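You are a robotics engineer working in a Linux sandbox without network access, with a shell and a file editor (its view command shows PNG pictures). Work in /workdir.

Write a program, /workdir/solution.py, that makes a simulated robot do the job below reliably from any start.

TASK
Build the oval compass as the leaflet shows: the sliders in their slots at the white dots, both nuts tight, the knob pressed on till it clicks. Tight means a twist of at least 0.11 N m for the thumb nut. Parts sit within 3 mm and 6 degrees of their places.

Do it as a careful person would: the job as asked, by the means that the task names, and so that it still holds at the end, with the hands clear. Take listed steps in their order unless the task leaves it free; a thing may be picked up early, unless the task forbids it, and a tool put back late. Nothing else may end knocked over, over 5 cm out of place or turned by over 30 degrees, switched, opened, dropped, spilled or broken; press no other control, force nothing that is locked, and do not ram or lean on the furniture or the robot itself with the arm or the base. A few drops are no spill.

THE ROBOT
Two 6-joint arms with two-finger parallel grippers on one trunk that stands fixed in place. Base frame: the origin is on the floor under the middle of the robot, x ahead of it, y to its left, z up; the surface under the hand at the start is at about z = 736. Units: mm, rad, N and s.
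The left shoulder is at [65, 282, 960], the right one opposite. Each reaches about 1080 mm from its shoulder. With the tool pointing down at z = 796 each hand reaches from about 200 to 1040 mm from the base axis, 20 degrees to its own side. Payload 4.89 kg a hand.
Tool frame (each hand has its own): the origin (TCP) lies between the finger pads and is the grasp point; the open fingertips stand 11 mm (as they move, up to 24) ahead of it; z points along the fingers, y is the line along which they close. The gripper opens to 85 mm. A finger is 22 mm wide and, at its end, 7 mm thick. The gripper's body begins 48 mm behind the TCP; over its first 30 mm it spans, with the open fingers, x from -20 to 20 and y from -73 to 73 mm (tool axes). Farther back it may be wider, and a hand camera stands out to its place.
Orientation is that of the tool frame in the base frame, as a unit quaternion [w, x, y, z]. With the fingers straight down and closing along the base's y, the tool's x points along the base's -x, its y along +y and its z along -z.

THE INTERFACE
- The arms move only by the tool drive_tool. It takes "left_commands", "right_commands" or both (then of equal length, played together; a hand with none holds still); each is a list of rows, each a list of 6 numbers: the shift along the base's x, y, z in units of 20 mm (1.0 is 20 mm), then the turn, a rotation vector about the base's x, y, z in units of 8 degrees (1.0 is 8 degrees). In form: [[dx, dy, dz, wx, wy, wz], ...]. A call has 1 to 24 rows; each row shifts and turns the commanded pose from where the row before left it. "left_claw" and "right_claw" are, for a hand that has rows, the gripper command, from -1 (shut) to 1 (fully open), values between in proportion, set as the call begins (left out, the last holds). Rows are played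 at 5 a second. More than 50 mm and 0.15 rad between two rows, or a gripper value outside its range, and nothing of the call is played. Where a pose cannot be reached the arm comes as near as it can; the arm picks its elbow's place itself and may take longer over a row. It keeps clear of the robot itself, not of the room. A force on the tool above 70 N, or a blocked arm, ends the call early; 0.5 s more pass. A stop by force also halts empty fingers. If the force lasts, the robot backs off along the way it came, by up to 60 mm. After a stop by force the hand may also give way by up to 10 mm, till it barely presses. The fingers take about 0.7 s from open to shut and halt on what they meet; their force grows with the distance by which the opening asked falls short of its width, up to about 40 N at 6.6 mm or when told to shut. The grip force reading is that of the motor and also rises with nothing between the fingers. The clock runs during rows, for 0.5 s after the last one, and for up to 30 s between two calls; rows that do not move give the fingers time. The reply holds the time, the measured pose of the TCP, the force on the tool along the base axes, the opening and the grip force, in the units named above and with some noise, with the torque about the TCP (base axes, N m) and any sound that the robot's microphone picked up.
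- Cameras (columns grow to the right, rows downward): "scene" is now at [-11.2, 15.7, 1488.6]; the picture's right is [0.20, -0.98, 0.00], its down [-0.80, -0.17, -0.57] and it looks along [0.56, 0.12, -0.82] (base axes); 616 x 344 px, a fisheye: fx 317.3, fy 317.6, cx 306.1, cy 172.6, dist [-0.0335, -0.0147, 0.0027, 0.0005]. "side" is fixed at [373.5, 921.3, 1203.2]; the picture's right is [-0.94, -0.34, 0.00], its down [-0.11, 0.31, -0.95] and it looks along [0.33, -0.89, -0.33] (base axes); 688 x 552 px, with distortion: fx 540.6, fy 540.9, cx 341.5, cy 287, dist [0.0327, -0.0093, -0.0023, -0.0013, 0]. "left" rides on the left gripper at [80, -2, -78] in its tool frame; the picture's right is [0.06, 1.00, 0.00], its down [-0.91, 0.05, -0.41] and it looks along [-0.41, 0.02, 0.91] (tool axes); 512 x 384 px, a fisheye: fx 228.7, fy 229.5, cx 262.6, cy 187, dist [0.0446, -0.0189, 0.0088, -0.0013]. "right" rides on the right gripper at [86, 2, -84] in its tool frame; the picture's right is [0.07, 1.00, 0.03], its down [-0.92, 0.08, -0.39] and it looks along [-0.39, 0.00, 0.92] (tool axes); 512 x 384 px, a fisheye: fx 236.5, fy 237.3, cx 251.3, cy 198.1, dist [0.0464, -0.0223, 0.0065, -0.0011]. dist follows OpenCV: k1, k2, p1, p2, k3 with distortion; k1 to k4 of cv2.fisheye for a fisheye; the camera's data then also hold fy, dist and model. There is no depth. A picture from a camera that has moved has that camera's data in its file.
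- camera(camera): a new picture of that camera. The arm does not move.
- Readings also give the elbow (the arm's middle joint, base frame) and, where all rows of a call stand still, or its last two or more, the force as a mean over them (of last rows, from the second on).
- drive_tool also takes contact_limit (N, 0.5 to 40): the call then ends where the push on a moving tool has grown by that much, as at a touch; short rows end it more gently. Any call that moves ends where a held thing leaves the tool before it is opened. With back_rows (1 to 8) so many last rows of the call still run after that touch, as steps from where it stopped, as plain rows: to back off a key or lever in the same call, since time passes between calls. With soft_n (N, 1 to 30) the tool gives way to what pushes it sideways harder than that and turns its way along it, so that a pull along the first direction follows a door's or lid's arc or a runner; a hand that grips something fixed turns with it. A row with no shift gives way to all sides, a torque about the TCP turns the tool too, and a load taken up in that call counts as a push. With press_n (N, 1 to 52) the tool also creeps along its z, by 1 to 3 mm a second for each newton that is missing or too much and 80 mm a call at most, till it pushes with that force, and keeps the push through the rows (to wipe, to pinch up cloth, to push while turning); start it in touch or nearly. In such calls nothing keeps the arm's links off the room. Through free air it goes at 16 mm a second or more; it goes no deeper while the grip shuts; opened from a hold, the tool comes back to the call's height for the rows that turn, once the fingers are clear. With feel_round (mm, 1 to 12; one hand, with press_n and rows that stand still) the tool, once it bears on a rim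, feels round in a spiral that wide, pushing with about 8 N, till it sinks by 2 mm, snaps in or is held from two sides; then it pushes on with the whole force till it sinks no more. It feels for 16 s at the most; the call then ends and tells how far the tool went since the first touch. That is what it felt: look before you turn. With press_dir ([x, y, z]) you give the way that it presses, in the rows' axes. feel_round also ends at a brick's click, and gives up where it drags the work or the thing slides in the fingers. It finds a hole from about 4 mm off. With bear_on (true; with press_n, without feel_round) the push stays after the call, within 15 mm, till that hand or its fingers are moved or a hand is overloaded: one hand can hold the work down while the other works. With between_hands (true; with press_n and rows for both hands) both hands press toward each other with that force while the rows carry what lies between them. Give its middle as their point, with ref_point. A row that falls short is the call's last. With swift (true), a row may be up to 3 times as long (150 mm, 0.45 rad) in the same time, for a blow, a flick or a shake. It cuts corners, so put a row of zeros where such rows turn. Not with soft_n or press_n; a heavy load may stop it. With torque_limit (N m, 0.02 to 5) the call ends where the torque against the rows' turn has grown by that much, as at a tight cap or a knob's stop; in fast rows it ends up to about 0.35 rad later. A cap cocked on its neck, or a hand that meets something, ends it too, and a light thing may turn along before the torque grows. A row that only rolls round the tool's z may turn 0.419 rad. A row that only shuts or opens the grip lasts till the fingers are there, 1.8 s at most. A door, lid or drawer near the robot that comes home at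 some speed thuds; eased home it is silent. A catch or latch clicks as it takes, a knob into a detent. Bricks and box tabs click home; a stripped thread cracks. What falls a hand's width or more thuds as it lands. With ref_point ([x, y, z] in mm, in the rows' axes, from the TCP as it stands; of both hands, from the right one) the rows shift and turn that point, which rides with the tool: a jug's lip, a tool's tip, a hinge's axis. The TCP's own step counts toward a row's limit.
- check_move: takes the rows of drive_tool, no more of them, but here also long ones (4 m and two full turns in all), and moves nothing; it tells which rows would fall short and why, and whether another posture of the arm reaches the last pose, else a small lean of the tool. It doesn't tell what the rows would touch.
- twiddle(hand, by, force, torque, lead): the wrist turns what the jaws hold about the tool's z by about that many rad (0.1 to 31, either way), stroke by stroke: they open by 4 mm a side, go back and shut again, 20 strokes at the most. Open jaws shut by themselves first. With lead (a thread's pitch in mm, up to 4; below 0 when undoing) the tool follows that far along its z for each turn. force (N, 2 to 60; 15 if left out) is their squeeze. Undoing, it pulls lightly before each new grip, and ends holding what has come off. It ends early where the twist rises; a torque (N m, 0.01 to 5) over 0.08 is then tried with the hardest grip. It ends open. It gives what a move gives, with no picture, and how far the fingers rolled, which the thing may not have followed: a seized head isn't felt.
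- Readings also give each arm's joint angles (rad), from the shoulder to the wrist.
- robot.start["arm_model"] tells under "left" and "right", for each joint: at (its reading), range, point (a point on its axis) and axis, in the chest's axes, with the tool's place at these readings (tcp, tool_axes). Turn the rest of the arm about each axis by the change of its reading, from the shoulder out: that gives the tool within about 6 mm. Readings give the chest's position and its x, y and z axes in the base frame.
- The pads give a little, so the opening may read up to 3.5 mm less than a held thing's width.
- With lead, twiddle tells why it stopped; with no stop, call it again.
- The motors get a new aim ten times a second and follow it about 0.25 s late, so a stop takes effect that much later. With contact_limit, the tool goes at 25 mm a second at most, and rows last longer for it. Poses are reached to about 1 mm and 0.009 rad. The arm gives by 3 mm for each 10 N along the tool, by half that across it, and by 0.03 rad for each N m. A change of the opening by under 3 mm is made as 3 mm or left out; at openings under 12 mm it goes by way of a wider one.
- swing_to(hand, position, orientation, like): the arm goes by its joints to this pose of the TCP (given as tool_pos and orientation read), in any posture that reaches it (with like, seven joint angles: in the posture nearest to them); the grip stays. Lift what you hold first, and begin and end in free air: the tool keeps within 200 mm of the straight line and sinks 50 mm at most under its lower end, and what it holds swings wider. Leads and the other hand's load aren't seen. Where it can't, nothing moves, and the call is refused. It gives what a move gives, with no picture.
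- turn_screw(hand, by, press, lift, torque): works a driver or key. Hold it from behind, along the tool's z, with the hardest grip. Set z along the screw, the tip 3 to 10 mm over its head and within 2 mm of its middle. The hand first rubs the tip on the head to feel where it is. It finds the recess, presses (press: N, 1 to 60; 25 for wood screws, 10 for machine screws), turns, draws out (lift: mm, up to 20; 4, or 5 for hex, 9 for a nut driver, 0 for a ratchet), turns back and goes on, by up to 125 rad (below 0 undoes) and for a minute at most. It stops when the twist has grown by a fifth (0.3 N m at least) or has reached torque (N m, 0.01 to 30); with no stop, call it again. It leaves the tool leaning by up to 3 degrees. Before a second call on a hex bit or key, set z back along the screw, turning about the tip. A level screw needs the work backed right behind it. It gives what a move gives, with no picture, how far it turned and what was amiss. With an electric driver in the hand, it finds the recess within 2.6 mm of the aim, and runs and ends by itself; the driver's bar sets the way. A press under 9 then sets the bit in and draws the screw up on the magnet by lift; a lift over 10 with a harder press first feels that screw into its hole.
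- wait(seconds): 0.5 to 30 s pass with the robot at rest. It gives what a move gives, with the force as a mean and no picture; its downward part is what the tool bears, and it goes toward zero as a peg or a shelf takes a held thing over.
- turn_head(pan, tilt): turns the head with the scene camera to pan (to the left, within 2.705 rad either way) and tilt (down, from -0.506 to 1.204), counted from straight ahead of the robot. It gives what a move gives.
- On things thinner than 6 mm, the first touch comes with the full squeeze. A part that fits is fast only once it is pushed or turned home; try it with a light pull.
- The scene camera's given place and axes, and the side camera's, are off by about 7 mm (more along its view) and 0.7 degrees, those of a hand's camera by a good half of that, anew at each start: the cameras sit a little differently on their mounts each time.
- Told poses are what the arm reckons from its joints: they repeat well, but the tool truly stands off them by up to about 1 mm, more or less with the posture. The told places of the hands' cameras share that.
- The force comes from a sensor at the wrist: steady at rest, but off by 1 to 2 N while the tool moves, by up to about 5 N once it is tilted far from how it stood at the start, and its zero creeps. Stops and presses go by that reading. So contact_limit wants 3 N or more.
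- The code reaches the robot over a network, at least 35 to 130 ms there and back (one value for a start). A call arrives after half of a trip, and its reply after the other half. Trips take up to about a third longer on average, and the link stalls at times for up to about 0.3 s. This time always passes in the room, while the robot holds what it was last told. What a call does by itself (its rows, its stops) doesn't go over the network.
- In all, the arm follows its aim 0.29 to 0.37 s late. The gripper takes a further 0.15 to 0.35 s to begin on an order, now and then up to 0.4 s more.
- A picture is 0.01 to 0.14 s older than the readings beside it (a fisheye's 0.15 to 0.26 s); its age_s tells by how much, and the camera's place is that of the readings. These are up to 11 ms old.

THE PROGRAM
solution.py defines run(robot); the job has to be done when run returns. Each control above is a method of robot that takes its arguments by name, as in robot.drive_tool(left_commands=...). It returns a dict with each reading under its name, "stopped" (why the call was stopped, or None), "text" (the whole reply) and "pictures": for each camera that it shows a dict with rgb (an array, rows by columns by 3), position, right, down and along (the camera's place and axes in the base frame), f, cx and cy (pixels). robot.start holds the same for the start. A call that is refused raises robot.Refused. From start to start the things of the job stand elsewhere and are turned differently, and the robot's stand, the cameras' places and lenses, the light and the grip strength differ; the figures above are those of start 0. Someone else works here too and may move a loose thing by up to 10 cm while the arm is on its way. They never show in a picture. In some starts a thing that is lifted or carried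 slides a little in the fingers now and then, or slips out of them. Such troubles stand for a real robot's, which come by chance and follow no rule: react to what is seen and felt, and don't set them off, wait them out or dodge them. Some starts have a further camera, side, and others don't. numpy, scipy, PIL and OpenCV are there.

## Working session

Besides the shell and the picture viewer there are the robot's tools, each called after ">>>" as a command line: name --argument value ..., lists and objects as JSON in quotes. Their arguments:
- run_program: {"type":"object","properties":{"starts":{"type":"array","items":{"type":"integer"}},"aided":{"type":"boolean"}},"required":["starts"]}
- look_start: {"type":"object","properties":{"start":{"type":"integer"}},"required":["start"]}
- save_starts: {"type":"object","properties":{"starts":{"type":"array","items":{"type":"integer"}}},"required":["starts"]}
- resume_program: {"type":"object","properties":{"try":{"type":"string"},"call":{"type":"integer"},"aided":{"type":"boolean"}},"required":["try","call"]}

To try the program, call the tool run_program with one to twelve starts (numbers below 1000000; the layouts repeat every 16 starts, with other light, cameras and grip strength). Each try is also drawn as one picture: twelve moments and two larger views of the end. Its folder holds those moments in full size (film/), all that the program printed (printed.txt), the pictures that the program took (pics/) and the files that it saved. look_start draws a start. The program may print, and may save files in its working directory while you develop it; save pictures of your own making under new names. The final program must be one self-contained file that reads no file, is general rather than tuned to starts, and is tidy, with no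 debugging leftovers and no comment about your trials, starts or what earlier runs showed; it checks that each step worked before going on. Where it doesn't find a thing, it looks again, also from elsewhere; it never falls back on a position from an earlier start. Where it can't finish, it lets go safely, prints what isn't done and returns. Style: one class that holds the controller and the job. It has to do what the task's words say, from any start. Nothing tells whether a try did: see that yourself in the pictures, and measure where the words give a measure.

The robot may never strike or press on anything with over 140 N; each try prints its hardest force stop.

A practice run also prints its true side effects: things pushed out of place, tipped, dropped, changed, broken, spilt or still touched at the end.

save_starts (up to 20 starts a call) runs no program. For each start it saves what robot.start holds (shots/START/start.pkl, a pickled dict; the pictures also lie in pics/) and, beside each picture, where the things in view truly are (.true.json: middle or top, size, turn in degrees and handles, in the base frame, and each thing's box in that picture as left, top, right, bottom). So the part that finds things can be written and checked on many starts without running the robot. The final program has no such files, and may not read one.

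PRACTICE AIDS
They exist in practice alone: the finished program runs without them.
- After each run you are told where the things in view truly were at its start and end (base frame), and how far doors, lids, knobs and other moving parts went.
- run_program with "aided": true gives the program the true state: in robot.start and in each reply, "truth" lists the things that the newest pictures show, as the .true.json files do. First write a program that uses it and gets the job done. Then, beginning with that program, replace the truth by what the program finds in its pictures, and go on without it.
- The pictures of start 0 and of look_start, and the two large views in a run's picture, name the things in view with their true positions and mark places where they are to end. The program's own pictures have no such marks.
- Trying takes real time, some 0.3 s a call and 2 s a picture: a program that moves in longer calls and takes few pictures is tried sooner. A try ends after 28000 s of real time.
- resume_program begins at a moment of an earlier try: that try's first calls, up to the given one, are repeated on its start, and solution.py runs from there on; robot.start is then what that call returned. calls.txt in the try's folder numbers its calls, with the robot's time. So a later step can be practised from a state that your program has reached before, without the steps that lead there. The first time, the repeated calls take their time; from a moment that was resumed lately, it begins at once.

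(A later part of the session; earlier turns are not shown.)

```bash
cd /workdir; sed -n 1,520p src/d_job.py
```

```text
# ---------------------------------------------------------------- the robot at work

STILL = [0.0] * 6
LEANS = (0, 12, -12, 22, -22, 30, -30, 60, -60, 68, -68, 90, -90, 115, -115, 150, -150, 180)
SPOTS = np.array([shift(x, y, 0) for x in range(430, 781, 25) for y in range(-300, 301, 25)])
LIFT = {"disc": 2, "pencil": 32}  # enough to slide the one and to draw the other from its holder
TIGHT_TWIST = 0.19  # N m: the 0.11 that the task asks for, and a margin
STROKE = 5.6  # rad
TRIES = 7


class CompassBuilder:
    """Works with one hand at a time. Heights count from the table top, as that hand reckons it.
    A step that finds something amiss raises RuntimeError and is then tried anew."""

    def __init__(self, robot):
        self.robot, self.state, self.hand = robot, robot.start, HANDS[0]
        self.table = dict.fromkeys(HANDS, TABLE_GUESS)
        self.mount = dict.fromkeys(HANDS, np.eye(4))
        self.eye = {hand: carry(inv(self.told_pose(hand)), robot.start["pictures"][hand]["position"])
                    for hand in HANDS}
        self.table_tint, self.calibrated = {}, set()
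        self.scale, self.surveys, self.look_alikes = 1.0, 0, []
        self.heights = np.zeros(CELLS.shape[:2], np.float32)
        self.parts = [SimpleNamespace(kind=kind, pose=None, seated=False, fast=False, misses=0)
                      for kind in ("disc", "slider", "slider", "arm", "nut", "nut", "knob", "pencil")]
        self.disc, self.arm, self.knob, self.pencil = (self.parts[i] for i in (0, 3, 6, 7))
        self.sliders, self.nuts = self.parts[1:3], self.parts[4:6]
        self.held = self.grip = self.work_place = None
        self.clicked = self.retrying = False
        self.chance = np.random.default_rng(0)

    # ------------------------------------------------------------ moving

    def told_pose(self, hand):
        pose = shift(self.state[f"{hand}_tool_pos"])
        pose[:3, :3] = Rotation.from_quat(np.roll(self.state[f"{hand}_orientation"], -1)).as_matrix()
        return pose

    def pose(self):
        return raised(self.told_pose(self.hand), -self.table[self.hand])

    def reading(self, name):
        return self.state[f"{self.hand}_{name}"]

    def upright(self, place, roll=0.0):
        """The tool's pose at this place with the fingers straight down and this roll of the wrist."""
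        x, _, _, _ = wrist_axes(self.hand, place, -Z)
        return shift(place) @ turn(Z, heading(-x) - np.degrees(roll)) @ DOWN

    def drive(self, rows, gap=None, **limits):
        """Plays the rows; returns why they were stopped, if they were."""
        if gap is not None:
            limits[f"{self.hand}_claw"] = float(np.clip(gap / 42.5 - 1, -1, 1))
        for start in range(0, len(rows), 24):
            commands = {f"{self.hand}_commands": np.array(rows[start:start + 24], float).tolist()}
            self.state = self.robot.drive_tool(**commands, **limits)
            self.clicked |= any(sound in str(self.state.get("heard")) for sound in ("snap", "click"))
            if self.held:
                self.held.pose = self.pose() @ inv(self.grip.tool)
                if ("left the tool" in (self.state["stopped"] or "")
                        or self.reading("finger_gap") < 0.5 * self.grip.width):
                    lost, self.held = self.held, None
                    lost.pose = level(raised(lost.pose, -lost.pose[2, 3]))
                    raise RuntimeError(f"the {lost.kind} left the fingers")
            if self.state["stopped"]:
                return self.state["stopped"]
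        return None

    def move(self, *poses, step=40.0, **settings):
        """Moves along these poses, with a halt at each sharp corner."""
        rows = []
        for start, end in zip((self.pose(),) + poses, poses):
            leg = rows_between(self.hand, start, end, step)
            if rows and angle_between(np.array(rows[-1][:3]), np.array(leg[0][:3])) > 50:
                rows.append(STILL)
            rows += leg
        stopped = self.drive(rows + [STILL] * 2, **settings)
        if stopped:
            raise RuntimeError(f"a move ended early: {stopped}")

    def off_by(self, pose):
        """How far the fingertips are from where this pose has them; a degree counts as 1.2 mm."""
        error = inv(pose @ shift(0, 0, 30)) @ self.pose() @ shift(0, 0, 30)
        return max(length(error[:3, 3]), 70 * Rotation.from_matrix(error[:3, :3]).magnitude())

    def align(self, pose):
        """Goes exactly to a near pose. The arm ignores small steps, so it gets there by a hop."""
        for _ in range(3):
            if self.off_by(pose) > 0.45:
                self.move(raised(pose, 4) @ turn(Z, 1.6), pose)
        if self.off_by(pose) > 2:
            raise RuntimeError("the arm does not reach its aim")

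    def probe(self, pose, step=2.0):
        """Goes slowly towards a pose till the hand touches something; returns the way left."""
        self.drive(rows_between(self.hand, self.pose(), pose, step) + [STILL], contact_limit=4)
        return length(pose[:3, 3] - self.pose()[:3, 3])

    def rise(self, height, step=12.0):
        self.move(raised(self.pose(), height), step=step)

    def unload(self):
        """Takes a downward push off the work."""
        self.drive([[0, 0, max(self.reading("ft_force")[2], 0) / STIFFNESS / 20, 0, 0, 0]])

    def span(self, gap=None):
        """Points that span the hand and what it holds, in the tool frame."""
        points = hand_points(self.reading("finger_gap") if gap is None else gap)
        if self.held:
            points = np.vstack([points, carry(inv(self.grip.tool), self.filling(self.held.kind))])
        return points

    def lift_needed(self, poses, gap):
        """By how much each of these poses must rise for the hand and its load to have room."""
        depths = depths_in(self.obstacles(self.held), 10, poses, self.span(gap)).max(1)
        return depths + (10 if self.held else 20)

    def travel(self, pose, gap=None):
        """Goes to a pose from above, over what stands on the way. A load is kept near the table."""
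        start, step = self.pose(), 15.0 if self.held else 35.0
        poses = way(self.hand, start, pose, 4 * len(rows_between(self.hand, start, pose, step)))
        if self.held:
            poses = detour(self.hand, self.obstacles(self.held), 80 if self.held is self.arm else 25, poses)
        lifts = np.maximum(self.lift_needed(poses, gap), -np.inf if self.held else 0)
        lifts[[0, -1]] = np.maximum(lifts[[0, -1]], 0)
        levels = ndimage.maximum_filter1d(poses[:, 2, 3] + lifts, 11)[::4]
        stops, marks = poses[::4], np.arange(len(levels))
        stops[:, 2, 3] = np.max(levels - 0.8 * step * np.abs(marks - marks[:, None]), axis=1)
        self.move(*stops, pose, gap=gap, step=1.35 * step)

    def park(self):
        rest = shift(460, 540 * SIDE[self.hand], 280) @ DOWN
        if self.off_by(rest) > 10:
            self.travel(rest, gap=30)

    def use(self, hand):
        if hand != self.hand:
            self.park()
            self.hand = hand

    def hand_for(self, place):
        """The hand at work, if it reaches this place; else the nearer one."""
        return max(HANDS, key=lambda hand: (hand in self.calibrated,
                                            hand == self.hand and reaches_down(hand, place),
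                                            SIDE[hand] * place[1]))

    # ------------------------------------------------------------ what is where

    def bodies(self, kind, pose=np.eye(4)):
        return [carry(pose, body * self.scale) for body in BODIES[kind]]

    def placed(self, parts):
        return [body for part in parts if part and part.pose is not None
                for body in self.bodies(part.kind, part.pose)]

    def built_in(self, kind):
        return self.placed([part for part in self.parts if part.seated and part.kind == kind])

    def filling(self, kind):
        """Points all over a part, in its own frame."""
        corners = [body[::1 + len(body) // 40] for body in self.bodies(kind)]
        return np.vstack([c.mean(0) + (c - c.mean(0)) * (share, share, 1) for c in corners
                          for share in np.linspace(1, 0, 2 + int(np.ptp(c[:, 0]) / 30))])

    def middle(self, part):
        return carry(part.pose, middle_of(part.kind) * self.scale)

    def on(self, part, place):
        """A place given on a part of scale 1, as a level pose over the table."""
        return level(part.pose @ resized(place, self.scale))

    def obstacles(self, *left_out):
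        return with_bodies(self.heights, self.placed(
            [part for part in self.parts if all(part is not other for other in left_out)]))

    def chart(self, *views):
        """Takes what the views show into the map of heights."""
        seen = heights_seen(views, self.placed(self.parts))
        below = ((length(CELLS[..., :2] - views[-1].pose[:2, 3]) < 120)
                 & (sample(grow(views[-1].clear, -6), project(views[-1], CELLS)) > 0.5))
        self.heights = np.minimum(seen, np.maximum(self.heights, LOOSE_HEIGHT * below))

    def shift_assembly(self, disc_pose):
        motion = disc_pose @ inv(self.disc.pose)
        for part in self.parts:
            if part.seated or part is self.disc:
                part.pose = motion @ part.pose

    # ------------------------------------------------------------ looking round

    def settle(self, view):
        """Gives the view its camera's true pose, as far as that is known by now."""
        view.pose = raised(view.told, -self.table[view.hand]) @ self.mount[view.hand]
        return view

    def snap(self):
        view = read_picture(self.robot.camera(camera=self.hand)["pictures"][self.hand])
        view.hand = self.hand
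        self.settle(view)
        pixels = np.dstack(np.mgrid[:view.rgb.shape[0], :view.rgb.shape[1]][::-1])
        gripper = [carry(self.pose(), body) for body in gripper_bodies(self.reading("finger_gap"))]
        view.clear = ((length(pixels - view.centre) < 1.08 * view.focal[0])
                      & ~grow(draw(view, gripper), 2 if self.hand in self.calibrated else 10))
        view.clear[[0, -1]] = view.clear[:, [0, -1]] = False
        if self.hand not in self.table_tint:
            beneath = length(at_height(view, pixels, 0) - (650, view.pose[1, 3], 0)) < 190
            self.table_tint[self.hand] = np.median(view.tint[view.clear & beneath], 0)
        sort_colours(view, self.table_tint[self.hand])
        return view

    def look_at(self, point, attitude, distance, ray=(-0.1, 0, 1)):
        """A view of a point along a ray (in tool axes), with the hand in about this attitude. It
        backs off, and leans towards its shoulder, as far as room and reach make it."""
        towards = unit((LEFT_SHOULDER * (1, SIDE[self.hand], 1) - point) * (X + Y))
        choices = [(lean, more) for lean in range(0, 50, 4) for more in range(0, 160, 15)]
        poses = np.array([shift(point) @ turn(np.cross(Z, towards), lean) @ resized(attitude, 0)
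                          @ shift(-self.eye[self.hand] - (distance + more) * unit(np.array(ray)))
                          for lean, more in choices])
        gap = None if self.held else 30
        costs = np.dot(choices, (1, 0.25)) + 5 * np.maximum(self.lift_needed(poses, gap), 0)
        self.travel(poses[np.argmin(costs + 1e4 * ~in_reach(self.hand, poses, 0))], gap)
        return self.snap()

    def sweep(self):
        """Views of the whole table from both hands, from other places each time."""
        views = []
        for hand in sorted(HANDS, key=lambda other: other != self.hand):
            self.use(hand)
            for x, y, lean in ((570, 60, 0), (780, 70, 20), (780, 270, 20), (600, 270, 0)):
                dx, dy, yaw = self.chance.uniform(-40, 40, 3) * min(self.surveys, 1)
                place = shift(x + dx, (y + dy) * SIDE[hand], 230)
                self.travel(place @ turn(Z, yaw) @ turn(Y, -lean) @ DOWN, gap=5)
                views.append(self.snap())
        self.surveys += 1
        return views

    def survey(self):
        """Finds the disc and the loose parts anywhere on the table and maps what else is there."""
        views = self.sweep()
        disc = max(map(sight_disc, views), key=lambda found: found.score)
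        if disc.score < 0.3:
            raise RuntimeError("the disc is not to be seen")
        if not self.calibrated:
            self.scale = disc.scale
            self.disc.pose = self.work_place = shift(disc.place)
        self.shift_assembly(shift(disc.place - self.disc.pose[:3, 3]) @ self.disc.pose)
        disc_as_seen = self.placed([self.disc])
        if not self.calibrated:
            self.heights = heights_seen(views, disc_as_seen)
            self.calibrate(HANDS[int(disc.place[1] < 0)])
        views = [self.settle(view) for view in views]
        for kind in AREA:
            self.take_stock(views, kind)
        self.heights = heights_seen(views, disc_as_seen + self.placed(self.parts[1:]))

    def take_stock(self, views, kind):
        """Puts the loose parts of a kind where the views agree best on seeing one."""
        found = [sightings(view, kind, self.scale, self.built_in(kind)) for view in views]
        near, taken = 45 if kind == "arm" else 18, []

        def support(one):
            votes = [max([other.score ** 3 for other in seen if length(other.place - one.place) < near],
                         default=0) for seen in found]
            letdowns = [other == kind and length((one.place - place)[:2]) < 24
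                        for other, place in self.look_alikes]
            return (one.score + sum(votes)) * 0.5 ** sum(letdowns)

        for part in (part for part in self.parts if part.kind == kind and not part.seated):
            free = [one for seen in found for one in seen if one.score > 0.4
                    and all(length((one.place - place)[:2]) > 24 for place in taken)]
            part.pose = max(free, key=support).pose if free else None
            taken += [self.middle(part)] if free else []

    def calibrate(self, hand):
        """Learns on the disc's dots how this hand's camera sits, and the height of the table."""
        self.use(hand)
        centre, views = self.middle(self.disc), []
        for i in range(9):
            attitude = turn(carry(turn(Z, 137 * i), X), 20) @ self.upright(centre, 0.5 * i - 2)
            ray = (0.22 * np.cos(2.1 * i) - 0.15, 0.4 * np.sin(2.1 * i), 1)
            views.append(self.look_at(centre, attitude, 180 + 20 * (i % 3), ray))
            found = sight_disc(views[-1])
            centre = found.place if found.score > 0.3 else centre
        self.shift_assembly(shift((centre - self.disc.pose[:3, 3]) * (X + Y)) @ self.disc.pose)
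        mount, dots, agreement = fit_mount(views)
        if len(dots) == 0 or agreement < 0.7:
            raise RuntimeError("the views of the disc's dots do not agree")
        if len(dots) == len(DOTS):
            self.scale = np.sqrt(dots.var(0).sum() / DOTS.var(0).sum())
        self.mount[hand] = mount
        for other in {hand, *(set(HANDS) - self.calibrated)}:
            self.table[other] = dots[:, 2].mean() - DISC_TOP * self.scale
        rims = [sight_disc(self.settle(view)) for view in views]
        if len(dots) != len(DOTS) and not self.calibrated:
            self.scale = np.median([found.scale for found in rims if found.score > 0.2] + [self.scale])
        self.calibrated.add(hand)
        self.see_disc(views[-1])

    # ------------------------------------------------------------ measuring loose parts

    def fit(self, views, kind, pose, slack, **options):
        holes = [hole * self.scale for hole in HOLES.get(kind, ())]
        return fit_pose(views, shape(kind, self.scale), pose, slack, holes, **options)

    def sight_part(self, view, part):
        """The patch near the part's last known place that looks most like it."""
        place = self.middle(part)
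        found = [one for one in sightings(view, part.kind, self.scale, self.built_in(part.kind))
                 if one.score > 0.4 and length(one.place - place) < 170]
        return max(found, key=lambda one: one.score - length(one.place - place) / 300, default=None)

    def across(self, place, part):
        """An upright tool pose from which a long part shows from side to side of the picture."""
        pose = self.upright(place)
        return pose @ turn(-Z, wrap(heading(part.pose[:3, 0]) - heading(pose[:3, 1]), 180))

    def examine(self, part):
        """Measures how a loose part lies, from aslant and from above. Tells whether it is there."""
        for side, roll in ((1, 0.0), (-1, -0.5), (1, 1.0)):
            views, seen = [], []
            for slant, distance in ((0.25 * side, 215), (0, 175 if part is self.arm else 150)):
                place = self.middle(part)
                attitude = self.across(place, part) if part is self.arm else self.upright(place, roll)
                views.append(self.look_at(place, attitude @ spin(slant * X), distance, (-0.05, -slant, 1)))
                seen.append(self.sight_part(views[-1], part))
                part.pose = seen[-1].pose if seen[-1] else part.pose
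            if not any(seen) and side < 0:
                break
            if all(seen) and self.measure(part, views, seen):
                self.chart(*views)
                return True
        return False

    def measure(self, part, views, seen):
        """Tries each way in which the part may lie against the views; keeps the one that fits best.
        It may lean or lie on something only if it is higher than it would be on the table."""
        def merit(fit):
            bore = sum(bore_evidence(view, fit[0], self.scale) for view in views if part is self.knob)
            return fit[1] + 0.05 * (fit[0][2, 2] > 0.9) + 0.5 * bore

        place, middle = seen[-1].place, middle_of(part.kind) * self.scale
        lift = meeting_point([view.pose[:3, 3] for view in views], [one.place for one in seen])
        half_turn = shift(place) @ turn(Z, 180) @ shift(-place)
        guesses = seen[-1].guesses + [half_turn @ pose for pose in seen[-1].guesses
                                      if part is self.arm or abs(pose[2, 2]) < 0.9]
        fits = [self.fit(views, part.kind, guess, (6, 6, 0.1, 0, 0, 12)) for guess in guesses]
        if max(match for _, match in fits) < (0.95 if part is self.arm else 0.65):
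            for guess in guesses:
                pose, match = self.fit(views, part.kind, shift(lift - carry(guess, middle)) @ guess,
                                       (6, 6, 6, 15, 15, 12), reaches=(9, 6, 4, 3, 2, 2))
                if (carry(pose, middle) - carry(guess, middle))[2] > 2.5:
                    fits.append((pose, match - 0.05))
        pose, match = max(fits, key=merit)
        part.pose = pose if match > 0.45 else part.pose
        return match > 0.45

    def see_held(self, view):
        """Measures how the part sits between the fingers, where it may have slid or turned."""
        part = self.held
        slack = (1, 1, 8, 0, 1.5 if part.kind in ("nut", "knob") else 6, 15 if part.kind == "slider" else 0.5)
        pose, match = self.fit([view], part.kind, part.pose, slack, pivot=self.pose() @ shift(0, 0, 20),
                               reaches=(12, 9, 6, 4, 2, 2))
        if match > 0.6:
            part.pose, self.grip.tool = pose, inv(pose) @ self.pose()
        elif not self.retrying:
            raise RuntimeError(f"the {part.kind} does not sit in the fingers as it was taken")

    # ------------------------------------------------------------ measuring the compass

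    def see_disc(self, view):
        """Measures the disc's place on its rim, and its heading on the dots while they show."""
        found = sight_disc(view)
        if found.score < 0.2:
            return False
        self.shift_assembly(shift(found.place - self.disc.pose[:3, 3]) @ self.disc.pose)
        pose, match = self.fit([view], "disc", self.disc.pose, (5, 5, 0, 0, 0, 0),
                               hidden=self.placed([self.held, self.arm]))
        dots = at_height(view, sight_dots(view, pose[:3, 3]), DISC_TOP * self.scale)
        self.shift_assembly(pose if self.arm.seated else fit_dots(pose, dots, self.scale))
        return match > 0.4

    def see_slider(self, view, slider, seat):
        """Measures a slider in its slot, on its neck and stud."""
        offsets = np.arange(-44, 45, 2)
        poses = np.array([self.on(self.disc, seat @ shift(x, 0, 0)) for x in offsets])
        necks = carry_each(poses, block([(12, 2), (6, 2)], NECK_TOP, NECK_TOP) * self.scale)
        votes = sample(view.masks["slider"][0], project(view, necks)).mean(1)
        guess = poses[np.argmax(votes - 1e-3 * np.abs(offsets))]
        slider.pose, match = fit_pose([view], self.bodies("slider")[1:], guess, (5, 0.5, 0, 0, 0, 1),
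                                      pivot=guess)
        return match > 0.45

    def sight_arm(self, view):
        """Of all poses that the studs let the arm take on the disc, the one most like the view."""
        def count(kind, points):
            pixels = project(view, carry_each(poses, self.scale * np.array(points)))
            return sample(view.masks[kind][0] & view.clear, pixels).sum(1)

        swings = np.array([resized(swung(angle), self.scale) for angle in range(-36, 54, 3)])
        poses = (self.disc.pose @ twists(3)[:, None] @ swings).reshape(-1, 4, 4)
        votes = (count("arm", [(x, y, ARM_TOP) for x in range(-82, 83, 4) for y in (-8, 8)])
                 - count("arm", along_loop(block([(88, 14)], ARM_TOP, ARM_TOP)[[0, 2, 6, 4]], 4)[0]))
        for nut, x in zip(self.nuts, STUD_HOLES):
            votes += nut.fast * count("nut", circle(10, ARM_TOP + NUT_TOP, x, 16))
        return poses[np.argmax(votes - 0.1 * length((poses - self.arm.pose)[:, :3, 3]))]

    def see_arm(self, view):
        """Measures the arm on its studs, and with it the parts that it carries and links. Its free
        end may droop a little."""
        riders = [(part, inv(self.arm.pose) @ part.pose) for part in self.parts[4:] if part.seated]
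        guess, hidden = self.sight_arm(view), self.placed([self.held])
        covers = [body for part, mount in riders for body in self.bodies(part.kind, guess @ mount)]
        holes = [] if self.pencil.seated else [HOLES["arm"][-1] * self.scale]
        pose, match = fit_pose([view], self.bodies("arm"), guess, (6, 6, 0.3, 0, 2, 6), holes, hidden + covers,
                               (9, 6, 4, 3, 2), guess @ shift(STUD_HOLES[1] * self.scale, 0, 0))
        if match < 0.4:
            return False
        self.arm.pose = pose
        for part, mount in riders:
            part.pose = level(pose @ mount)
        studs = [self.on(self.arm, shift(x, 0, 0)) for x in STUD_HOLES]
        for i, nut in enumerate(self.nuts):
            if nut.seated:
                pose, match = self.fit([view], "nut", nut.pose, (3, 3, 0, 0, 0, 0), hidden=hidden)
                if match > 0.5 and length((pose - studs[i])[:2, 3]) < 4:
                    studs[i] = nut.pose = pose
        spokes = [(stud - self.disc.pose)[:3, 3] for stud in studs]
        self.disc.pose = shift(self.disc.pose[:3, 3]) @ turn(Z, heading(np.cross(Z, spokes[0]) + spokes[1]))
        for slider, seat, stud in zip(self.sliders, SLIDER_SEATS, studs):
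            slider.pose = self.on(self.disc, seat)
            slider.pose[:2, 3] = stud[:2, 3]
        return True

    def inspect(self, place, attitude=None):
        """Looks down on a place on the disc and measures what has been built so far."""
        for tries in range(4):
            point = self.on(self.disc, place)[:3, 3]
            if self.arm.seated or not self.held:
                attitude = self.across(point, self.arm) if self.arm.seated else self.upright(point)
                attitude = attitude @ turn(Z, self.chance.uniform(-30, 30) * (tries > 0 or self.retrying))
            view = self.look_at(point, attitude, (145 if self.held else 165) + 30 * tries)
            if self.see_disc(view) and length(self.on(self.disc, place)[:3, 3] - point) < 20:
                if not self.arm.seated or self.see_arm(view):
                    return view
        raise RuntimeError("the compass does not look as it should")

    def check(self, place):
        """Inspects a place on the disc with a hand that can also work there."""
        self.use(self.hand_for(self.on(self.disc, place)[:3, 3]))
        return self.inspect(place)

    def confirm(self, part, place):
        """Checks that a part stands at its place on the arm."""
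        for back in (35, 0):
            view = self.check(ARM_SEAT @ place @ shift(-back * np.sign(place[0, 3]), 0, 0))
            if self.fit([view], part.kind, part.pose, (2, 2, 1, 2, 2, 0))[1] > 0.5:
                return
        part.seated = False
        raise RuntimeError(f"the {part.kind} is not in its place")

    def slider_errors(self):
        """How far each slider stands from its dots."""
        return [length((slider.pose - self.on(self.disc, seat))[:2, 3]) if slider.seated else np.inf
                for slider, seat in zip(self.sliders, SLIDER_SEATS)]

    # ------------------------------------------------------------ choosing grips and places

    def grips(self, part):
        """Every way to take the part as it lies, with the tool's pose in the part's frame. A grip
        from its underside can only lay it down; any other can stand it up."""
        poses = [part.pose @ turn(Z, twist) for twist in range(0, 180, SYMMETRY[part.kind])]
        if part is self.arm and abs(part.pose[2, 1]) > 0.1:
            cant = part.pose[2, 1]
            poses += [raised(part.pose @ spin(-np.arcsin(cant) * X), -11 * self.scale * abs(cant))]
        found = []
        for pose, hold, lean in itertools.product(poses, HOLDS[part.kind], LEANS):
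            tips = shift(hold.point * self.scale) @ turn(Z, hold.angle) @ turn(Y, lean) @ DOWN
            stands = abs(lean) < 80
            rest = np.eye(4) if stands else resized(RESTS[part.kind][:2][-1], self.scale)
            frames = (pose @ tips, rest @ tips)
            if any(frame[2, 2] > -0.3 or abs(frame[2, 1]) > 0.4 for frame in frames):
                continue
            width = hold.width * self.scale
            floors = (1.2, max(hold.floor * self.scale, 1.0) if stands else 1.0)
            depth = min(hold.depth, *((frame[2, 3] - floor - np.abs(frame[2, :2]) @ (11, width / 2 + 12))
                                      / -frame[2, 2] for frame, floor in zip(frames, floors)))
            tool = tips @ shift(0, 0, depth - tip_length(width))
            if depth + 11 * abs(np.sin(np.radians(lean))) > 2 and clears_table(np.array([pose, rest]) @ tool):
                found.append(SimpleNamespace(
                    pose=pose, tool=tool, rest=rest, stands=stands, width=width, gap=width + hold.play,
                    true=stands if part is self.pencil else lean == 0 and part.pose[2, 2] > 0.997,
                    cost=hold.cost + 0.5 * (hold.depth - depth) + 40 * abs(frames[0][2, 1]) + 10 * (lean != 0)
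                    + 0.15 * abs(lean) + (0 if stands else 120 if abs(pose[2, 2]) < 0.5 else 60)))
        return found

    def choose_grip(self, part, seat):
        """The best hand and grip. The grip is `direct` if it can take the part to its seat at once."""
        grips, heights, choices = self.grips(part), self.obstacles(part), []
        seats = None if seat is None else seat @ twists(SYMMETRY[part.kind])
        for hand in HANDS if grips else ():
            costs = effort(hand, heights, np.array([grip.pose @ grip.tool for grip in grips]), grips[0].gap)
            costs += 6 * (hand != self.hand) + 30 * (hand not in self.calibrated)
            for cost, grip in zip(costs + self.chance.uniform(0, 8 * part.misses, len(grips)), grips):
                if cost < np.inf:
                    direct = seat is not None and grip.true and in_reach(hand, seats @ grip.tool).any()
                    choices.append((cost + grip.cost + 50 * (not direct), hand, grip, direct))
        if not choices:
            part.pose = part.pose if part is self.disc else None
            raise RuntimeError(f"no hand can take the {part.kind} as it lies")
        _, hand, grip, direct = min(choices, key=first)
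        grip.direct = direct
        return hand, grip

    def best_twist(self, seat):
        """Of the turns with which the held part fills its seat, the one that suits the hand best."""
        choices = twists(SYMMETRY[self.held.kind])
        heights = self.obstacles(self.held, self.disc, self.arm, *self.sliders)
        return choices[effort(self.hand, heights, seat @ choices @ self.grip.tool, self.grip.gap).argmin()]
```

```bash
cd /workdir; sed -n 520,920p src/d_job.py; cat src/z_debug.py; cat tmp/off.py; cat tmp/lg
```

```text
        return choices[effort(self.hand, heights, seat @ choices @ self.grip.tool, self.grip.gap).argmin()]

    def free_spot(self):
        """The best pose in which to put the held part down: clear of all else and of the compass."""
        part, grip = self.held, self.grip
        yaws = range(0, 360, 30) if grip.stands else np.array([150, 180, 210]) - heading(grip.rest[:3, 2])
        poses = (SPOTS[:, None] @ np.array([turn(Z, yaw) @ grip.rest for yaw in yaws])).reshape(-1, 4, 4)
        heights = self.obstacles(part)
        lane = carry_each(np.array([self.disc.pose, self.work_place]), circle(DISC_RADIUS + 8, DISC_TOP) * self.scale)
        reserved = [np.vstack(lane)] + self.bodies("arm", self.work_place @ resized(ARM_SEAT, self.scale))
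        costs = crowding(with_bodies(heights, reserved), np.diag([1, 1, 0, 1]) @ poses,
                         self.filling(part.kind)[::3], (15, 30, 50))
        costs += 0.02 * length((poses - part.pose)[:, :2, 3]) + 0.01 * length((poses - self.work_place)[:, :2, 3])
        costs += sum(8 * ~reaches_down(hand, poses[:, :3, 3] + 25 * X) for hand in HANDS)
        best = np.argsort(costs + 1e4 * ~in_reach(self.hand, poses @ grip.tool))[:300]
        return poses[best[np.argmin(costs[best] + effort(self.hand, heights, poses[best] @ grip.tool, grip.gap))]]

    def movable(self):
        """The parts that can be set aside, the arm first."""
        return [part for part in (self.arm, self.knob, *self.nuts, *self.sliders) if part.pose is not None]

    def in_the_way(self, part, poses):
        """For each of these poses of the disc: whether a part hinders sliding it or building there."""
        points, centres = carry(part.pose, self.filling(part.kind)), poses[:, :3, 3]
        ends = (poses @ resized(ARM_SEAT @ shift(PENCIL_HOLE, 0, 0), self.scale))[:, :3, 3]
        return ((passing_distance(points, self.disc.pose[:3, 3], centres) < DISC_RADIUS * self.scale + 12)
                | (passing_distance(points, centres, ends) < 28))

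    def best_work_place(self):
        """The disc's best pose for building: both hands must reach all of it, and there must be room
        on its way there, round it, round the arm's end and for the circling camera."""
        start = self.disc.pose
        poses = np.vstack([[start], *(SPOTS[:, None] @ resized(start, 0) @ twists(30))])
        heights = self.obstacles(self.disc, *self.movable())
        ground = np.vstack([circle(radius, 0, count=radius // 4) for radius in (20, 50, 80)]) * self.scale
        end = carry(ARM_SEAT, circle(20, 0, PENCIL_HOLE, 6)) * (X + Y) * self.scale
        costs = crowding(heights, poses, np.vstack([ground, end, circle(150, 100, count=24)]), (15, 30, 50))
        for share in np.linspace(0.2, 1, 5):
            costs += 3 * crowding(heights, start + share * (poses - start) * (0, 0, 0, 1), ground, (0,))
        corners = carry_each(poses, np.vstack([circle(80, 0, count=8), end.mean(0)]))
        corners[1:] += 15 * X
        costs += sum(300 * ~reaches_down(hand, corners).all(1) for hand in HANDS)
        costs += sum(25 * self.in_the_way(part, poses) for part in self.movable())
        costs += 0.4 * np.maximum(np.abs(poses[:, 1, 3]) - 160, 0)
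        costs[1:] += 20 + 0.03 * length((poses[1:] - start)[:, :3, 3]) + 3 * length((poses[1:] - start)[:, :3, 0])
        return poses[costs.argmin()]

    # ------------------------------------------------------------ picking and placing

    def find(self, part, seat=None):
        """Measures the part with the hand that suits it best; returns that hand's best grip."""
        hand = None
        for _ in range(5):
            if part.pose is None:
                self.survey()
                continue
            place = self.middle(part)
            hand = hand or self.hand_for(place)
            if hand not in self.calibrated:
                self.calibrate(hand)
            self.use(hand)
            if part is self.disc:
                self.chart(self.inspect(np.eye(4)))
            elif not self.examine(part):
                self.look_alikes.append((part.kind, place))
                part.pose = hand = None
                continue
            hand, grip = self.choose_grip(part, seat)
            if hand == self.hand:
                return grip
        raise RuntimeError(f"the {part.kind} is not to be found")

    def grasp(self, part, grip):
        """Comes down round the part and closes on it."""
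        pose = grip.pose @ grip.tool
        top = np.vstack(self.placed([part]))[:, 2].max()
        above = raised(pose, max(top + 12 - carry(pose, tip_length(grip.gap) * Z)[2], 22))
        part.misses += 1
        self.travel(above, grip.gap)
        if part is self.disc:
            self.align(above)
        if self.probe(pose, 3.0) > 3.5:
            raise RuntimeError(f"the fingers met something on their way to the {part.kind}")
        self.drive([STILL] * 2, gap=0)
        if not -3.5 < self.reading("finger_gap") - grip.width < 4:
            raise RuntimeError(f"the jaws did not close on the {part.kind}")
        part.misses = 0
        grip.tool = grip.tool @ shift((inv(pose) @ self.pose())[:3, 3] * (X + Z))

    def pick(self, part, grip):
        self.grasp(part, grip)
        self.held, self.grip = part, grip
        self.rise(LIFT.get(part.kind, 12), step=6.0)

    def let_go(self, play=10.0):
        """Opens the jaws a little and draws the hand up, clear of the part."""
        tall, self.held = self.held is self.pencil, None
        self.drive([STILL] * 2, gap=self.reading("finger_gap") + play)
        self.rise(55 if tall else 30)

    def put_down(self):
        """Sets what the hand holds on a free spot of the table, upright if the grip allows it. The
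        pencil goes back to where it was taken."""
        part, grip = self.held, self.grip
        spot = grip.pose if part is self.pencil else self.free_spot()
        self.travel(raised(spot @ grip.tool, LIFT.get(part.kind, 12)))
        self.probe(raised(spot @ grip.tool, -6))
        self.let_go(grip.gap - grip.width)
        part.pose = spot

    def set_aside(self, part):
        """Moves a loose part to a free spot, if a closer look shows it in the way of the compass."""
        grip = self.find(part)
        if self.in_the_way(part, self.work_place[None])[0]:
            self.pick(part, grip)
            self.put_down()

    def fetch(self, part, seat):
        """Takes the part in a grip that can seat it, by way of the table where it has to."""
        for _ in range(5):
            grip = self.find(part, seat)
            self.pick(part, grip)
            if grip.direct:
                return
            self.put_down()
        raise RuntimeError(f"the {part.kind} does not come to stand where it can be taken")

    def insert(self, aim, depth):
        """Lowers the held part from `depth` over its seat, where the tool is at `aim`; feels for the
        hole if it lands on a rim. Tells whether it went in."""
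        self.travel(raised(aim, depth + 10))
        self.align(raised(aim, depth + 4))
        self.probe(raised(aim, -6), 1.5)
        for search in ({}, {"feel_round": 4}) if self.held.kind in ("arm", "nut", "knob") else ():
            if 3.5 < (self.pose() - aim)[2, 3] < depth + 3:
                self.drive([STILL] * 4, press_n=8, **search)
                self.unload()
        return -4.5 < (self.pose() - aim)[2, 3] < 3.5

    def install(self, part, seat_of, viewpoint, depth):
        """Fetches the part, measures both it and the compass anew and lowers it into its seat,
        which `seat_of` gives by the newest measures."""
        self.fetch(part, seat_of())
        twist = self.best_twist(seat_of())
        for tries in range(3):
            self.see_held(self.inspect(viewpoint, seat_of() @ twist @ self.grip.tool))
            aside = shift(self.chance.uniform(-0.6, 0.6, 2) * tries, 0)
            self.clicked = False
            if self.insert(aside @ seat_of() @ twist @ self.grip.tool, depth * self.scale):
                return
        raise RuntimeError(f"the {part.kind} does not go into its place")

    def nudge(self, part, pose, tips, width):
        """Takes a built-in part with the fingertips at this place on it and slides it to a pose."""
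        tools = resized(tips, self.scale) @ twists(180) @ DOWN @ shift(0, 0, -tip_length(width))
        tool = tools[np.abs(roll_of(self.hand, pose @ tools)).argmin()]
        start = shift(part.pose[:2, 3], pose[2, 3]) @ resized(level(part.pose), 0)
        self.grasp(part, SimpleNamespace(pose=start, tool=tool, width=width * self.scale, gap=width + 10))
        self.probe(pose @ inv(start) @ self.pose())
        self.let_go()
        part.pose = pose

    # ------------------------------------------------------------ the leaflet's steps

    def lay_out_disc(self):
        """Brings the disc to where both hands can work on it, and calibrates their cameras there."""
        if not self.movable():
            self.survey()
        if self.arm.pose is None:
            self.find(self.arm)
        waiting = list(HANDS)
        for _ in range(16):
            self.work_place = self.best_work_place()
            hindrances = [part for part in self.movable() if self.in_the_way(part, self.work_place[None])[0]]
            if hindrances:
                self.set_aside(hindrances[0])
            elif not np.allclose(self.work_place, self.disc.pose):
                self.slide_disc()
            elif waiting:
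                self.calibrate(waiting.pop(waiting.index(self.hand) if self.hand in waiting else 0))
            else:
                return
        raise RuntimeError("the disc does not come to lie where it can be built on")

    def slide_disc(self):
        """Slides the disc to the work place and turns it there, as far as one grip can take it."""
        expected = carry(self.disc.pose, DOTS)
        grip = self.find(self.disc)
        if length(carry(self.disc.pose, DOTS) - expected).max() > 8:
            return
        start, shares = self.disc.pose, np.linspace(0, 1, 13)[1:]
        shove, yaw = (self.work_place - start)[:3, 3], heading((inv(start) @ self.work_place)[:3, 0])
        poses = ([shift(share * shove) @ start for share in shares]
                 + [shift(shove) @ start @ turn(Z, share * yaw) for share in shares if abs(yaw) > 5])
        self.pick(self.disc, grip)
        tools = (raised(pose @ grip.tool, LIFT["disc"]) for pose in poses)
        self.move(*itertools.takewhile(lambda tool: in_reach(self.hand, tool, 0), tools), step=5, contact_limit=8)
        self.probe(raised(self.pose(), -5), 1.5)
        self.let_go(grip.gap - grip.width)
        self.chart(self.inspect(np.eye(4)))

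    def fit_slider(self, index):
        slider, seat = self.sliders[index], SLIDER_SEATS[index]
        run_in = SLOT_ENTRY - length(seat[:2, 3])
        if not slider.seated:
            self.install(slider, lambda: self.on(self.disc, seat @ shift(run_in, 0, 0)),
                         shift(10, -10, DISC_TOP), DISC_TOP - SLOT_FLOOR)
            self.held, slider.seated = None, True
            self.drive([STILL] * 2, gap=STUD_WIDTH + 8)
            self.drive([STILL] * 2, gap=0)
            self.probe(shift(-run_in * self.scale * self.on(self.disc, seat)[:3, 0]) @ self.pose(), 3.0)
            self.let_go()
        for tries in range(4):
            if (not any(self.see_slider(self.check(seat @ shift(x, 0, 0)), slider, seat) for x in (-12, 15))
                    or self.slider_errors()[index] > (run_in - 5) * self.scale and tries > 0):
                slider.seated = False
                raise RuntimeError("the slider is not in its slot")
            if self.slider_errors()[index] < 0.8 + 0.2 * tries:
                return
            self.nudge(slider, self.on(self.disc, seat), shift(0, 0, 12) @ turn(Z, 90), STUD_WIDTH)
        raise RuntimeError("the slider does not stay at its dots")

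    def fit_arm(self):
        def seat():
            near, far = (self.on(slider, shift(0, 0, NECK_TOP))[:3, 3] for slider in self.sliders)
            return (shift((near + far) / 2) @ turn(Z, heading(far - near))
                    @ shift(-np.mean(STUD_HOLES) * self.scale, 0, 0))

        if not self.arm.seated:
            if self.retrying:
                self.set_aside(self.arm)
                self.fit_slider(0)
                self.fit_slider(1)
            self.install(self.arm, seat, shift(10, -15, DISC_TOP), STUD_TOP - NECK_TOP)
            self.arm.seated = True
            self.let_go()
        self.true_up()

    def true_up(self):
        """Checks that the sliders stand at their dots, and swings the arm till they do."""
        for tries in range(4):
            self.check(ARM_SEAT @ shift(-10, 0, ARM_TOP))
            if max(self.slider_errors()) < 1.2 + 0.25 * tries:
                return
            height, width = (15, KNOB_WIDTH) if self.knob.seated else (9, STUD_WIDTH)
            riders = [(part, inv(self.arm.pose) @ part.pose) for part in self.parts[4:] if part.seated]
            self.nudge(self.arm, self.on(self.disc, ARM_SEAT), shift(PIN, 0, height), width)
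            for part, mount in riders:
                part.pose = self.arm.pose @ mount
        raise RuntimeError("the sliders do not stay at their dots")

    def fit_nut(self, index):
        nut, place = self.nuts[index], shift(STUD_HOLES[index], 0, ARM_TOP + THREAD_LENGTH)
        if not nut.seated:
            self.install(nut, lambda: self.on(self.arm, place), ARM_SEAT @ place,
                         STUD_TOP - NECK_TOP - ARM_TOP - THREAD_LENGTH)
            self.held, nut.seated, nut.turns = None, True, 0.0
            self.count_turns(nut, 0.0)
        elif not nut.fast:
            self.confirm(nut, place)
            self.travel(raised(self.round_nut(nut, 0.0), 22), NUT_WIDTH * self.scale + 10)
            if self.probe(self.round_nut(nut, 0.0)) > 3:
                raise RuntimeError("the fingers met something on their way to the nut")
        if not nut.fast:
            self.run_down(nut)
            self.let_go(8)
        self.true_up()

    def count_turns(self, nut, angle):
        """Follows the nut along its thread as it is turned by this angle."""
        nut.turns += angle / (2 * np.pi)
        left = np.clip(THREAD_LENGTH - nut.turns * THREAD_PITCH, 0, THREAD_LENGTH)
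        nut.pose = shift(nut.pose[:2, 3], (ARM_SEAT[2, 3] + ARM_TOP + left) * self.scale)

    def round_nut(self, nut, roll):
        """The tool's pose with the fingers round the nut's head."""
        return self.upright(nut.pose[:3, 3] + (5.5 + tip_length(NUT_WIDTH)) * Z, roll)

    def take_nut(self, nut, roll):
        """Opens round the nut, rolls the wrist to this angle and centres it on the nut."""
        self.unload()
        rows = rolling(roll - roll_of(self.hand, self.pose()))
        self.drive([STILL] + rows, gap=NUT_WIDTH * self.scale + 8)
        self.align(self.round_nut(nut, roll))

    def stroke(self, nut, angle, twist):
        """Turns the nut by an angle, or till it resists with this twist; tells whether it did. A
        push on it keeps the disc from turning along."""
        width = NUT_WIDTH * self.scale
        self.take_nut(nut, -angle / 2)
        stopped = self.drive([STILL] + rolling(angle), gap=width - 3.5, press_n=8, torque_limit=twist)
        if self.reading("finger_gap") < width - 2.5:
            raise RuntimeError("the jaws did not close on the nut")
        self.count_turns(nut, roll_of(self.hand, self.pose()) + angle / 2)
        return bool(stopped)

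    def tighten(self, nut):
        """Turns on in small steps; tells whether the twist at the wrist got high enough."""
        self.take_nut(nut, -1.0)
        self.drive([STILL] * 5, gap=0, press_n=15)
        slack = self.reading("moment")[2]
        for _ in range(20):
            self.drive(rolling(0.035))
            if self.reading("moment")[2] - max(slack, 0) > TIGHT_TWIST:
                self.unload()
                return True
        return False

    def run_down(self, nut):
        """Screws the nut tight. One that binds before it is down is screwed back for a new start."""
        if not any(self.stroke(nut, STROKE, 0.1) and self.tighten(nut) for _ in range(12)):
            raise RuntimeError("the nut does not get tight")
        if nut.turns * THREAD_PITCH < 0.5 * THREAD_LENGTH:
            for _ in range(int(nut.turns * 2 * np.pi / STROKE) + 1):
                self.stroke(nut, -STROKE, 0.5)
            nut.turns = max(nut.turns, 0.0)
            raise RuntimeError("the nut binds before it is down")
        nut.fast = True

    def fit_knob(self):
        place = shift(PIN, 0, ARM_TOP)
        if not self.knob.seated:
            self.install(self.knob, lambda: self.on(self.arm, place), ARM_SEAT @ place, PIN_TOP - ARM_TOP)
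            self.knob.seated = True
            self.let_go()
            self.knob.pose = self.on(self.arm, place)
        if not self.knob.fast:
            self.confirm(self.knob, place)
            self.press_knob()
        self.true_up()

    def press_knob(self):
        """Presses on the knob with shut fingers, harder each time, till it clicks."""
        top = self.upright(self.on(self.knob, shift(0, 0, KNOB_TOP))[:3, 3] + tip_length(0) * Z)
        self.travel(raised(top, 14), gap=0)
        self.align(raised(top, 8))
        if not 0.5 < self.probe(raised(top, -5), 1.5) < 10:
            raise RuntimeError("the knob is not on its pin")
        for force in (20, 30, 40, 52):
            if not self.clicked:
                self.drive([STILL] * 6, press_n=force)
        self.unload()
        self.rise(25)
        if not self.clicked:
            raise RuntimeError("the knob did not click")
        self.knob.fast = True

    def fit_pencil(self):
        place = shift(PENCIL_HOLE, 0, ARM_TOP - COLLAR_FOOT)
        if not self.pencil.seated:
            self.install(self.pencil, lambda: self.on(self.arm, place), ARM_SEAT @ shift(40, 0, ARM_TOP),
                         COLLAR_FOOT)
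            self.pencil.seated = True
            self.let_go()
            self.pencil.pose = self.on(self.arm, place)
        self.confirm(self.pencil, shift(PENCIL_HOLE - 15, 0, ARM_TOP))
        self.true_up()

    # ------------------------------------------------------------ the job

    def recover(self):
        """Leaves the hand empty and clear of the work."""
        if self.held and self.held is not self.disc:
            self.put_down()
        else:
            self.let_go()

    def attempt(self, name, step, *arguments):
        """Tries a step till it works, with a new look round half way; tells whether it did."""
        for tries in range(TRIES + 1):
            self.retrying = tries > 0
            try:
                if self.retrying:
                    self.recover()
                if tries == TRIES // 2 and step != self.park:
                    self.survey()
                if tries < TRIES:
                    step(*arguments)
                    return True
            except (RuntimeError, self.robot.Refused) as trouble:
                print(f"{name}: {trouble}")
        return False

    def build(self):
        steps = [("disc", self.lay_out_disc), ("first slider", self.fit_slider, 0),
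                 ("second slider", self.fit_slider, 1), ("arm", self.fit_arm),
                 ("first nut", self.fit_nut, 0), ("second nut", self.fit_nut, 1),
                 ("knob", self.fit_knob), ("pencil", self.fit_pencil)]
        self.attempt("making room", self.park)
        self.hand = HANDS[1]
        while steps and self.attempt(*steps[0]):
            del steps[0]
        self.attempt("hands clear", self.park)
        print("Not done: " + ", ".join(step[0] for step in steps) if steps else "The compass is built.")


def run(robot):
    CompassBuilder(robot).build()


import pickle, time, traceback, gzip
np.set_printoptions(suppress=True)
NAMES={'disc':'slotted disc','slider':'stud slider','arm':'drawing arm','nut':'thumb nut','knob':'guide knob','pencil':'collared pencil'}
def fmt(x):
    if isinstance(x,SimpleNamespace):
        if hasattr(x,'kind'): return x.kind
        if hasattr(x,'stands'): return f"grip(lean {180-angle_between(x.tool[:3,2],Z):.0f} cost {x.cost:.1f} direct {getattr(x,'direct',None)} at {carry(x.tool,24*Z).round(1)})"
        if hasattr(x,'score'): return f"sight({x.score:.2f} {x.place.round()})"
        if hasattr(x,'rgb'): return f"v{x.n}"
        return 'ns'
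    if isinstance(x,np.ndarray):
        if x.shape==(4,4): return f"<{x[:3,3].round(1)} h{heading(x[:3,0]):.1f} t{angle_between(x[:3,2],Z):.1f}>"
        return str(x.round(1)) if x.size<8 else 'arr'
    if isinstance(x,(tuple,list)): return '('+', '.join(map(fmt,x))+')' if len(x)<7 else f'[{len(x)}]'
    if isinstance(x,float): return f'{x:.2f}'
    return 'fn' if callable(x) else str(x)
class Spy:
    def __init__(s,r): s.r=r; s.start=r.start; s.Refused=r.Refused; s.n=0; s.truth=[]
    def __getattr__(s,k):
        def f(**kw):
            out=getattr(s.r,k)(**kw); s.n+=1
            if k=='camera': s.truth=out.get('truth') or []; s.pic=out['pictures'][kw['camera']]
            return out
        return f
class Debug(CompassBuilder):
    depth=0; nv=0; logf=None
    def log(s,*a):
        if Debug.logf is None: Debug.logf=open('log.txt','w')
        print(f"{s.robot.n:3d} {s.state['time']:5.0f}",' '*s.depth,*a,file=Debug.logf,flush=True)
    def versus(s,part):
        if part.pose is None: return f'{part.kind} None'
        c=np.vstack(s.bodies(part.kind)); lo=c.min(0)*(1,1,0); m=carry(part.pose,(lo+c.max(0))/2)+s.table[s.hand]*Z
        ts=[t for t in s.robot.truth if t['name']==NAMES[part.kind]]
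        if not ts: return f'{part.kind} {fmt(part.pose)}'
        t=min(ts,key=lambda t:length(m-t['centre']))
        return f"{part.kind} {fmt(part.pose)} ERR {(m-t['centre']).round(1)} true yaw {t['yaw']} tilt {t['tilt']}"
    def snap(s):
        v=super().snap(); v.n=Debug.nv; Debug.nv+=1
        pic=dict(s.robot.pic); pic['rgb']=cv2.imencode('.png',np.asarray(pic['rgb'],np.uint8))[1]
        pickle.dump(dict(pic=pic,hand=s.hand,state={k:x for k,x in s.state.items() if k!='pictures'},truth=s.robot.truth,call=s.robot.n,
            me={k:(x.astype(np.uint8) if k=='heights' else x) for k,x in vars(s).items() if k not in('robot','state','depth')}),gzip.open(f'v{v.n:03d}.pkl','wb',1))
        s.log(f'snap v{v.n}',s.hand,fmt(s.pose())); return v
    def drive(s,rows,gap=None,**k):
        try: return super().drive(rows,gap,**k)
        finally:
            if k or s.state['stopped'] or s.state.get('heard') or gap==0: s.log('drive',len(rows),gap and round(gap,1),k,fmt(s.pose()),'F',s.reading('ft_force'),'M',s.reading('moment')[2],'gap',s.reading('finger_gap'),(s.state['stopped'] or '')[:70],s.state.get('heard') or '')
def spy(name,after=None):
    def f(s,*a,**k):
        s.depth+=1
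        try: out=getattr(CompassBuilder,name)(s,*a,**k)
        except RuntimeError as e:
            s.depth-=1; s.log(name,fmt(a),'RAISED',e); raise
        s.depth-=1; s.log(name,fmt(a),'->',fmt(out),after(s,*a) if after else ''); return out
    setattr(Debug,name,f)
for n in 'choose_grip probe insert put_down nudge tighten true_up lay_out_disc fit_slider fit_arm fit_nut fit_knob fit_pencil sight_part recover grasp best_work_place set_aside slide_disc confirm stroke free_spot'.split(): spy(n)
spy('fit'); spy('align',lambda s,p:f'off {s.off_by(p):.2f}')
spy('measure',lambda s,p,*a:s.versus(p)); spy('see_disc',lambda s,v:s.versus(s.disc))
spy('see_slider',lambda s,v,p,*a:s.versus(p)+fmt(s.slider_errors())); spy('see_arm',lambda s,v:s.versus(s.arm)+fmt(s.slider_errors()))
spy('see_held',lambda s,*v:s.versus(s.held))
spy('calibrate',lambda s,h:f"{s.mount[h][:3,3].round(2)} {(cv2.Rodrigues(s.mount[h][:3,:3])[0].ravel()*100).round(2)} table {s.table[h]:.2f} k {s.scale:.4f} ")
spy('survey',lambda s:'\n      '+'\n      '.join(s.versus(p) for p in s.parts))
def run(robot):
    t=time.time(); b=Debug(Spy(robot))
    try: b.build()
    except Exception: b.log(traceback.format_exc()); print('CRASH',traceback.format_exc()[-300:])
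    finally: print('views',Debug.nv,'real',round(time.time()-t),'cpu',round(time.process_time()))
exec(open('/workdir/tmp/dev.py').read())
import gzip
np.set_printoptions(suppress=True,linewidth=200)
def raw(run,n):
    d=pickle.load(gzip.open(glob.glob(f'/workdir/runs/{run}/v{n:03d}.pkl')[0]))
    d['pic']['rgb']=cv2.imdecode(d['pic']['rgb'],1); return d
def load(run,n,me=None):
    """builder as at view n (or as at view `me`) and the view"""
    d=raw(run,n); m=d['me'] if me is None else raw(run,me)['me']
    b=CompassBuilder.__new__(CompassBuilder); vars(b).update(m); b.heights=b.heights.astype(np.float32)
    if 'dots_used' in m:
        b.calibrated={h for h,n in m['dots_used'].items() if n}; b.work_place=b.disc.pose; b.retrying=b.clicked=False
        for p in b.parts: p.fast=getattr(p,'tight',False)
    b.state=d['state']; b.hand=d['hand']
    b.robot=SimpleNamespace(camera=lambda camera:{'pictures':{camera:d['pic']}})
    v=b.snap(); v.truth=d['truth']; v.call=d['call']; return b,v
def P(x): return f"<{x[:3,3].round(1)} h{heading(x[:3,0]):.1f} t{angle_between(x[:3,2],Z):.1f}>"
def classes(v):
    im=np.zeros(v.rgb.shape,np.uint8);im[v.clear]=110
    im[v.table]=PAL['table']; im[v.teal]=PAL['teal']; im[v.masks['pencil'][0]&v.clear]=PAL['green']
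    for k,c in(('nut','dark'),('slider','light'),('arm','warm')): im[v.masks[k][0]&v.clear]=PAL[c]
    return im
NAMES={'disc':'slotted disc','slider':'stud slider','arm':'drawing arm','nut':'thumb nut','knob':'guide knob','pencil':'collared pencil'}
def nviews(run): return len(glob.glob(f'/workdir/runs/{run}/v*.pkl'))
def crop(v,p,im=None,half=40,size=200,text=''):
    c=project(v,p); s=size/2/half
    o=cv2.warpAffine((v.rgb if im is None else im).astype(np.uint8),np.array([[s,0,size/2-s*c[0]],[0,s,size/2-s*c[1]]]),(size,size),flags=cv2.INTER_CUBIC)[::-1,::-1].copy()
    cv2.putText(o,text,(2,12),0,0.4,(255,255,0)); return o
def true(b,v,kind): return [(np.array(t['centre'])-b.table[v.hand]*Z,t) for t in v.truth if t['name']==NAMES[kind]]
#!/bin/bash
# lg run from to [exclude-regex] [width]
awk -v a=$2 -v b=$3 '$1+0>=a && $1+0<=b' /workdir/runs/$1/log.txt | grep -Ev "^ *[0-9]+ +[0-9]+ +(${4:-fit |snap|sight_part|align})" | sed -E 's/ +/ /g; s/stopped in row [0-9]+ \([a-z ]+\): //; s/the force on the tool changed by.*/TOUCH/; s/None \{.contact_limit.: 4\}/c4/; s/\[ /[/g; s/ \]/]/g' | cut -c1-${5:-170}
```

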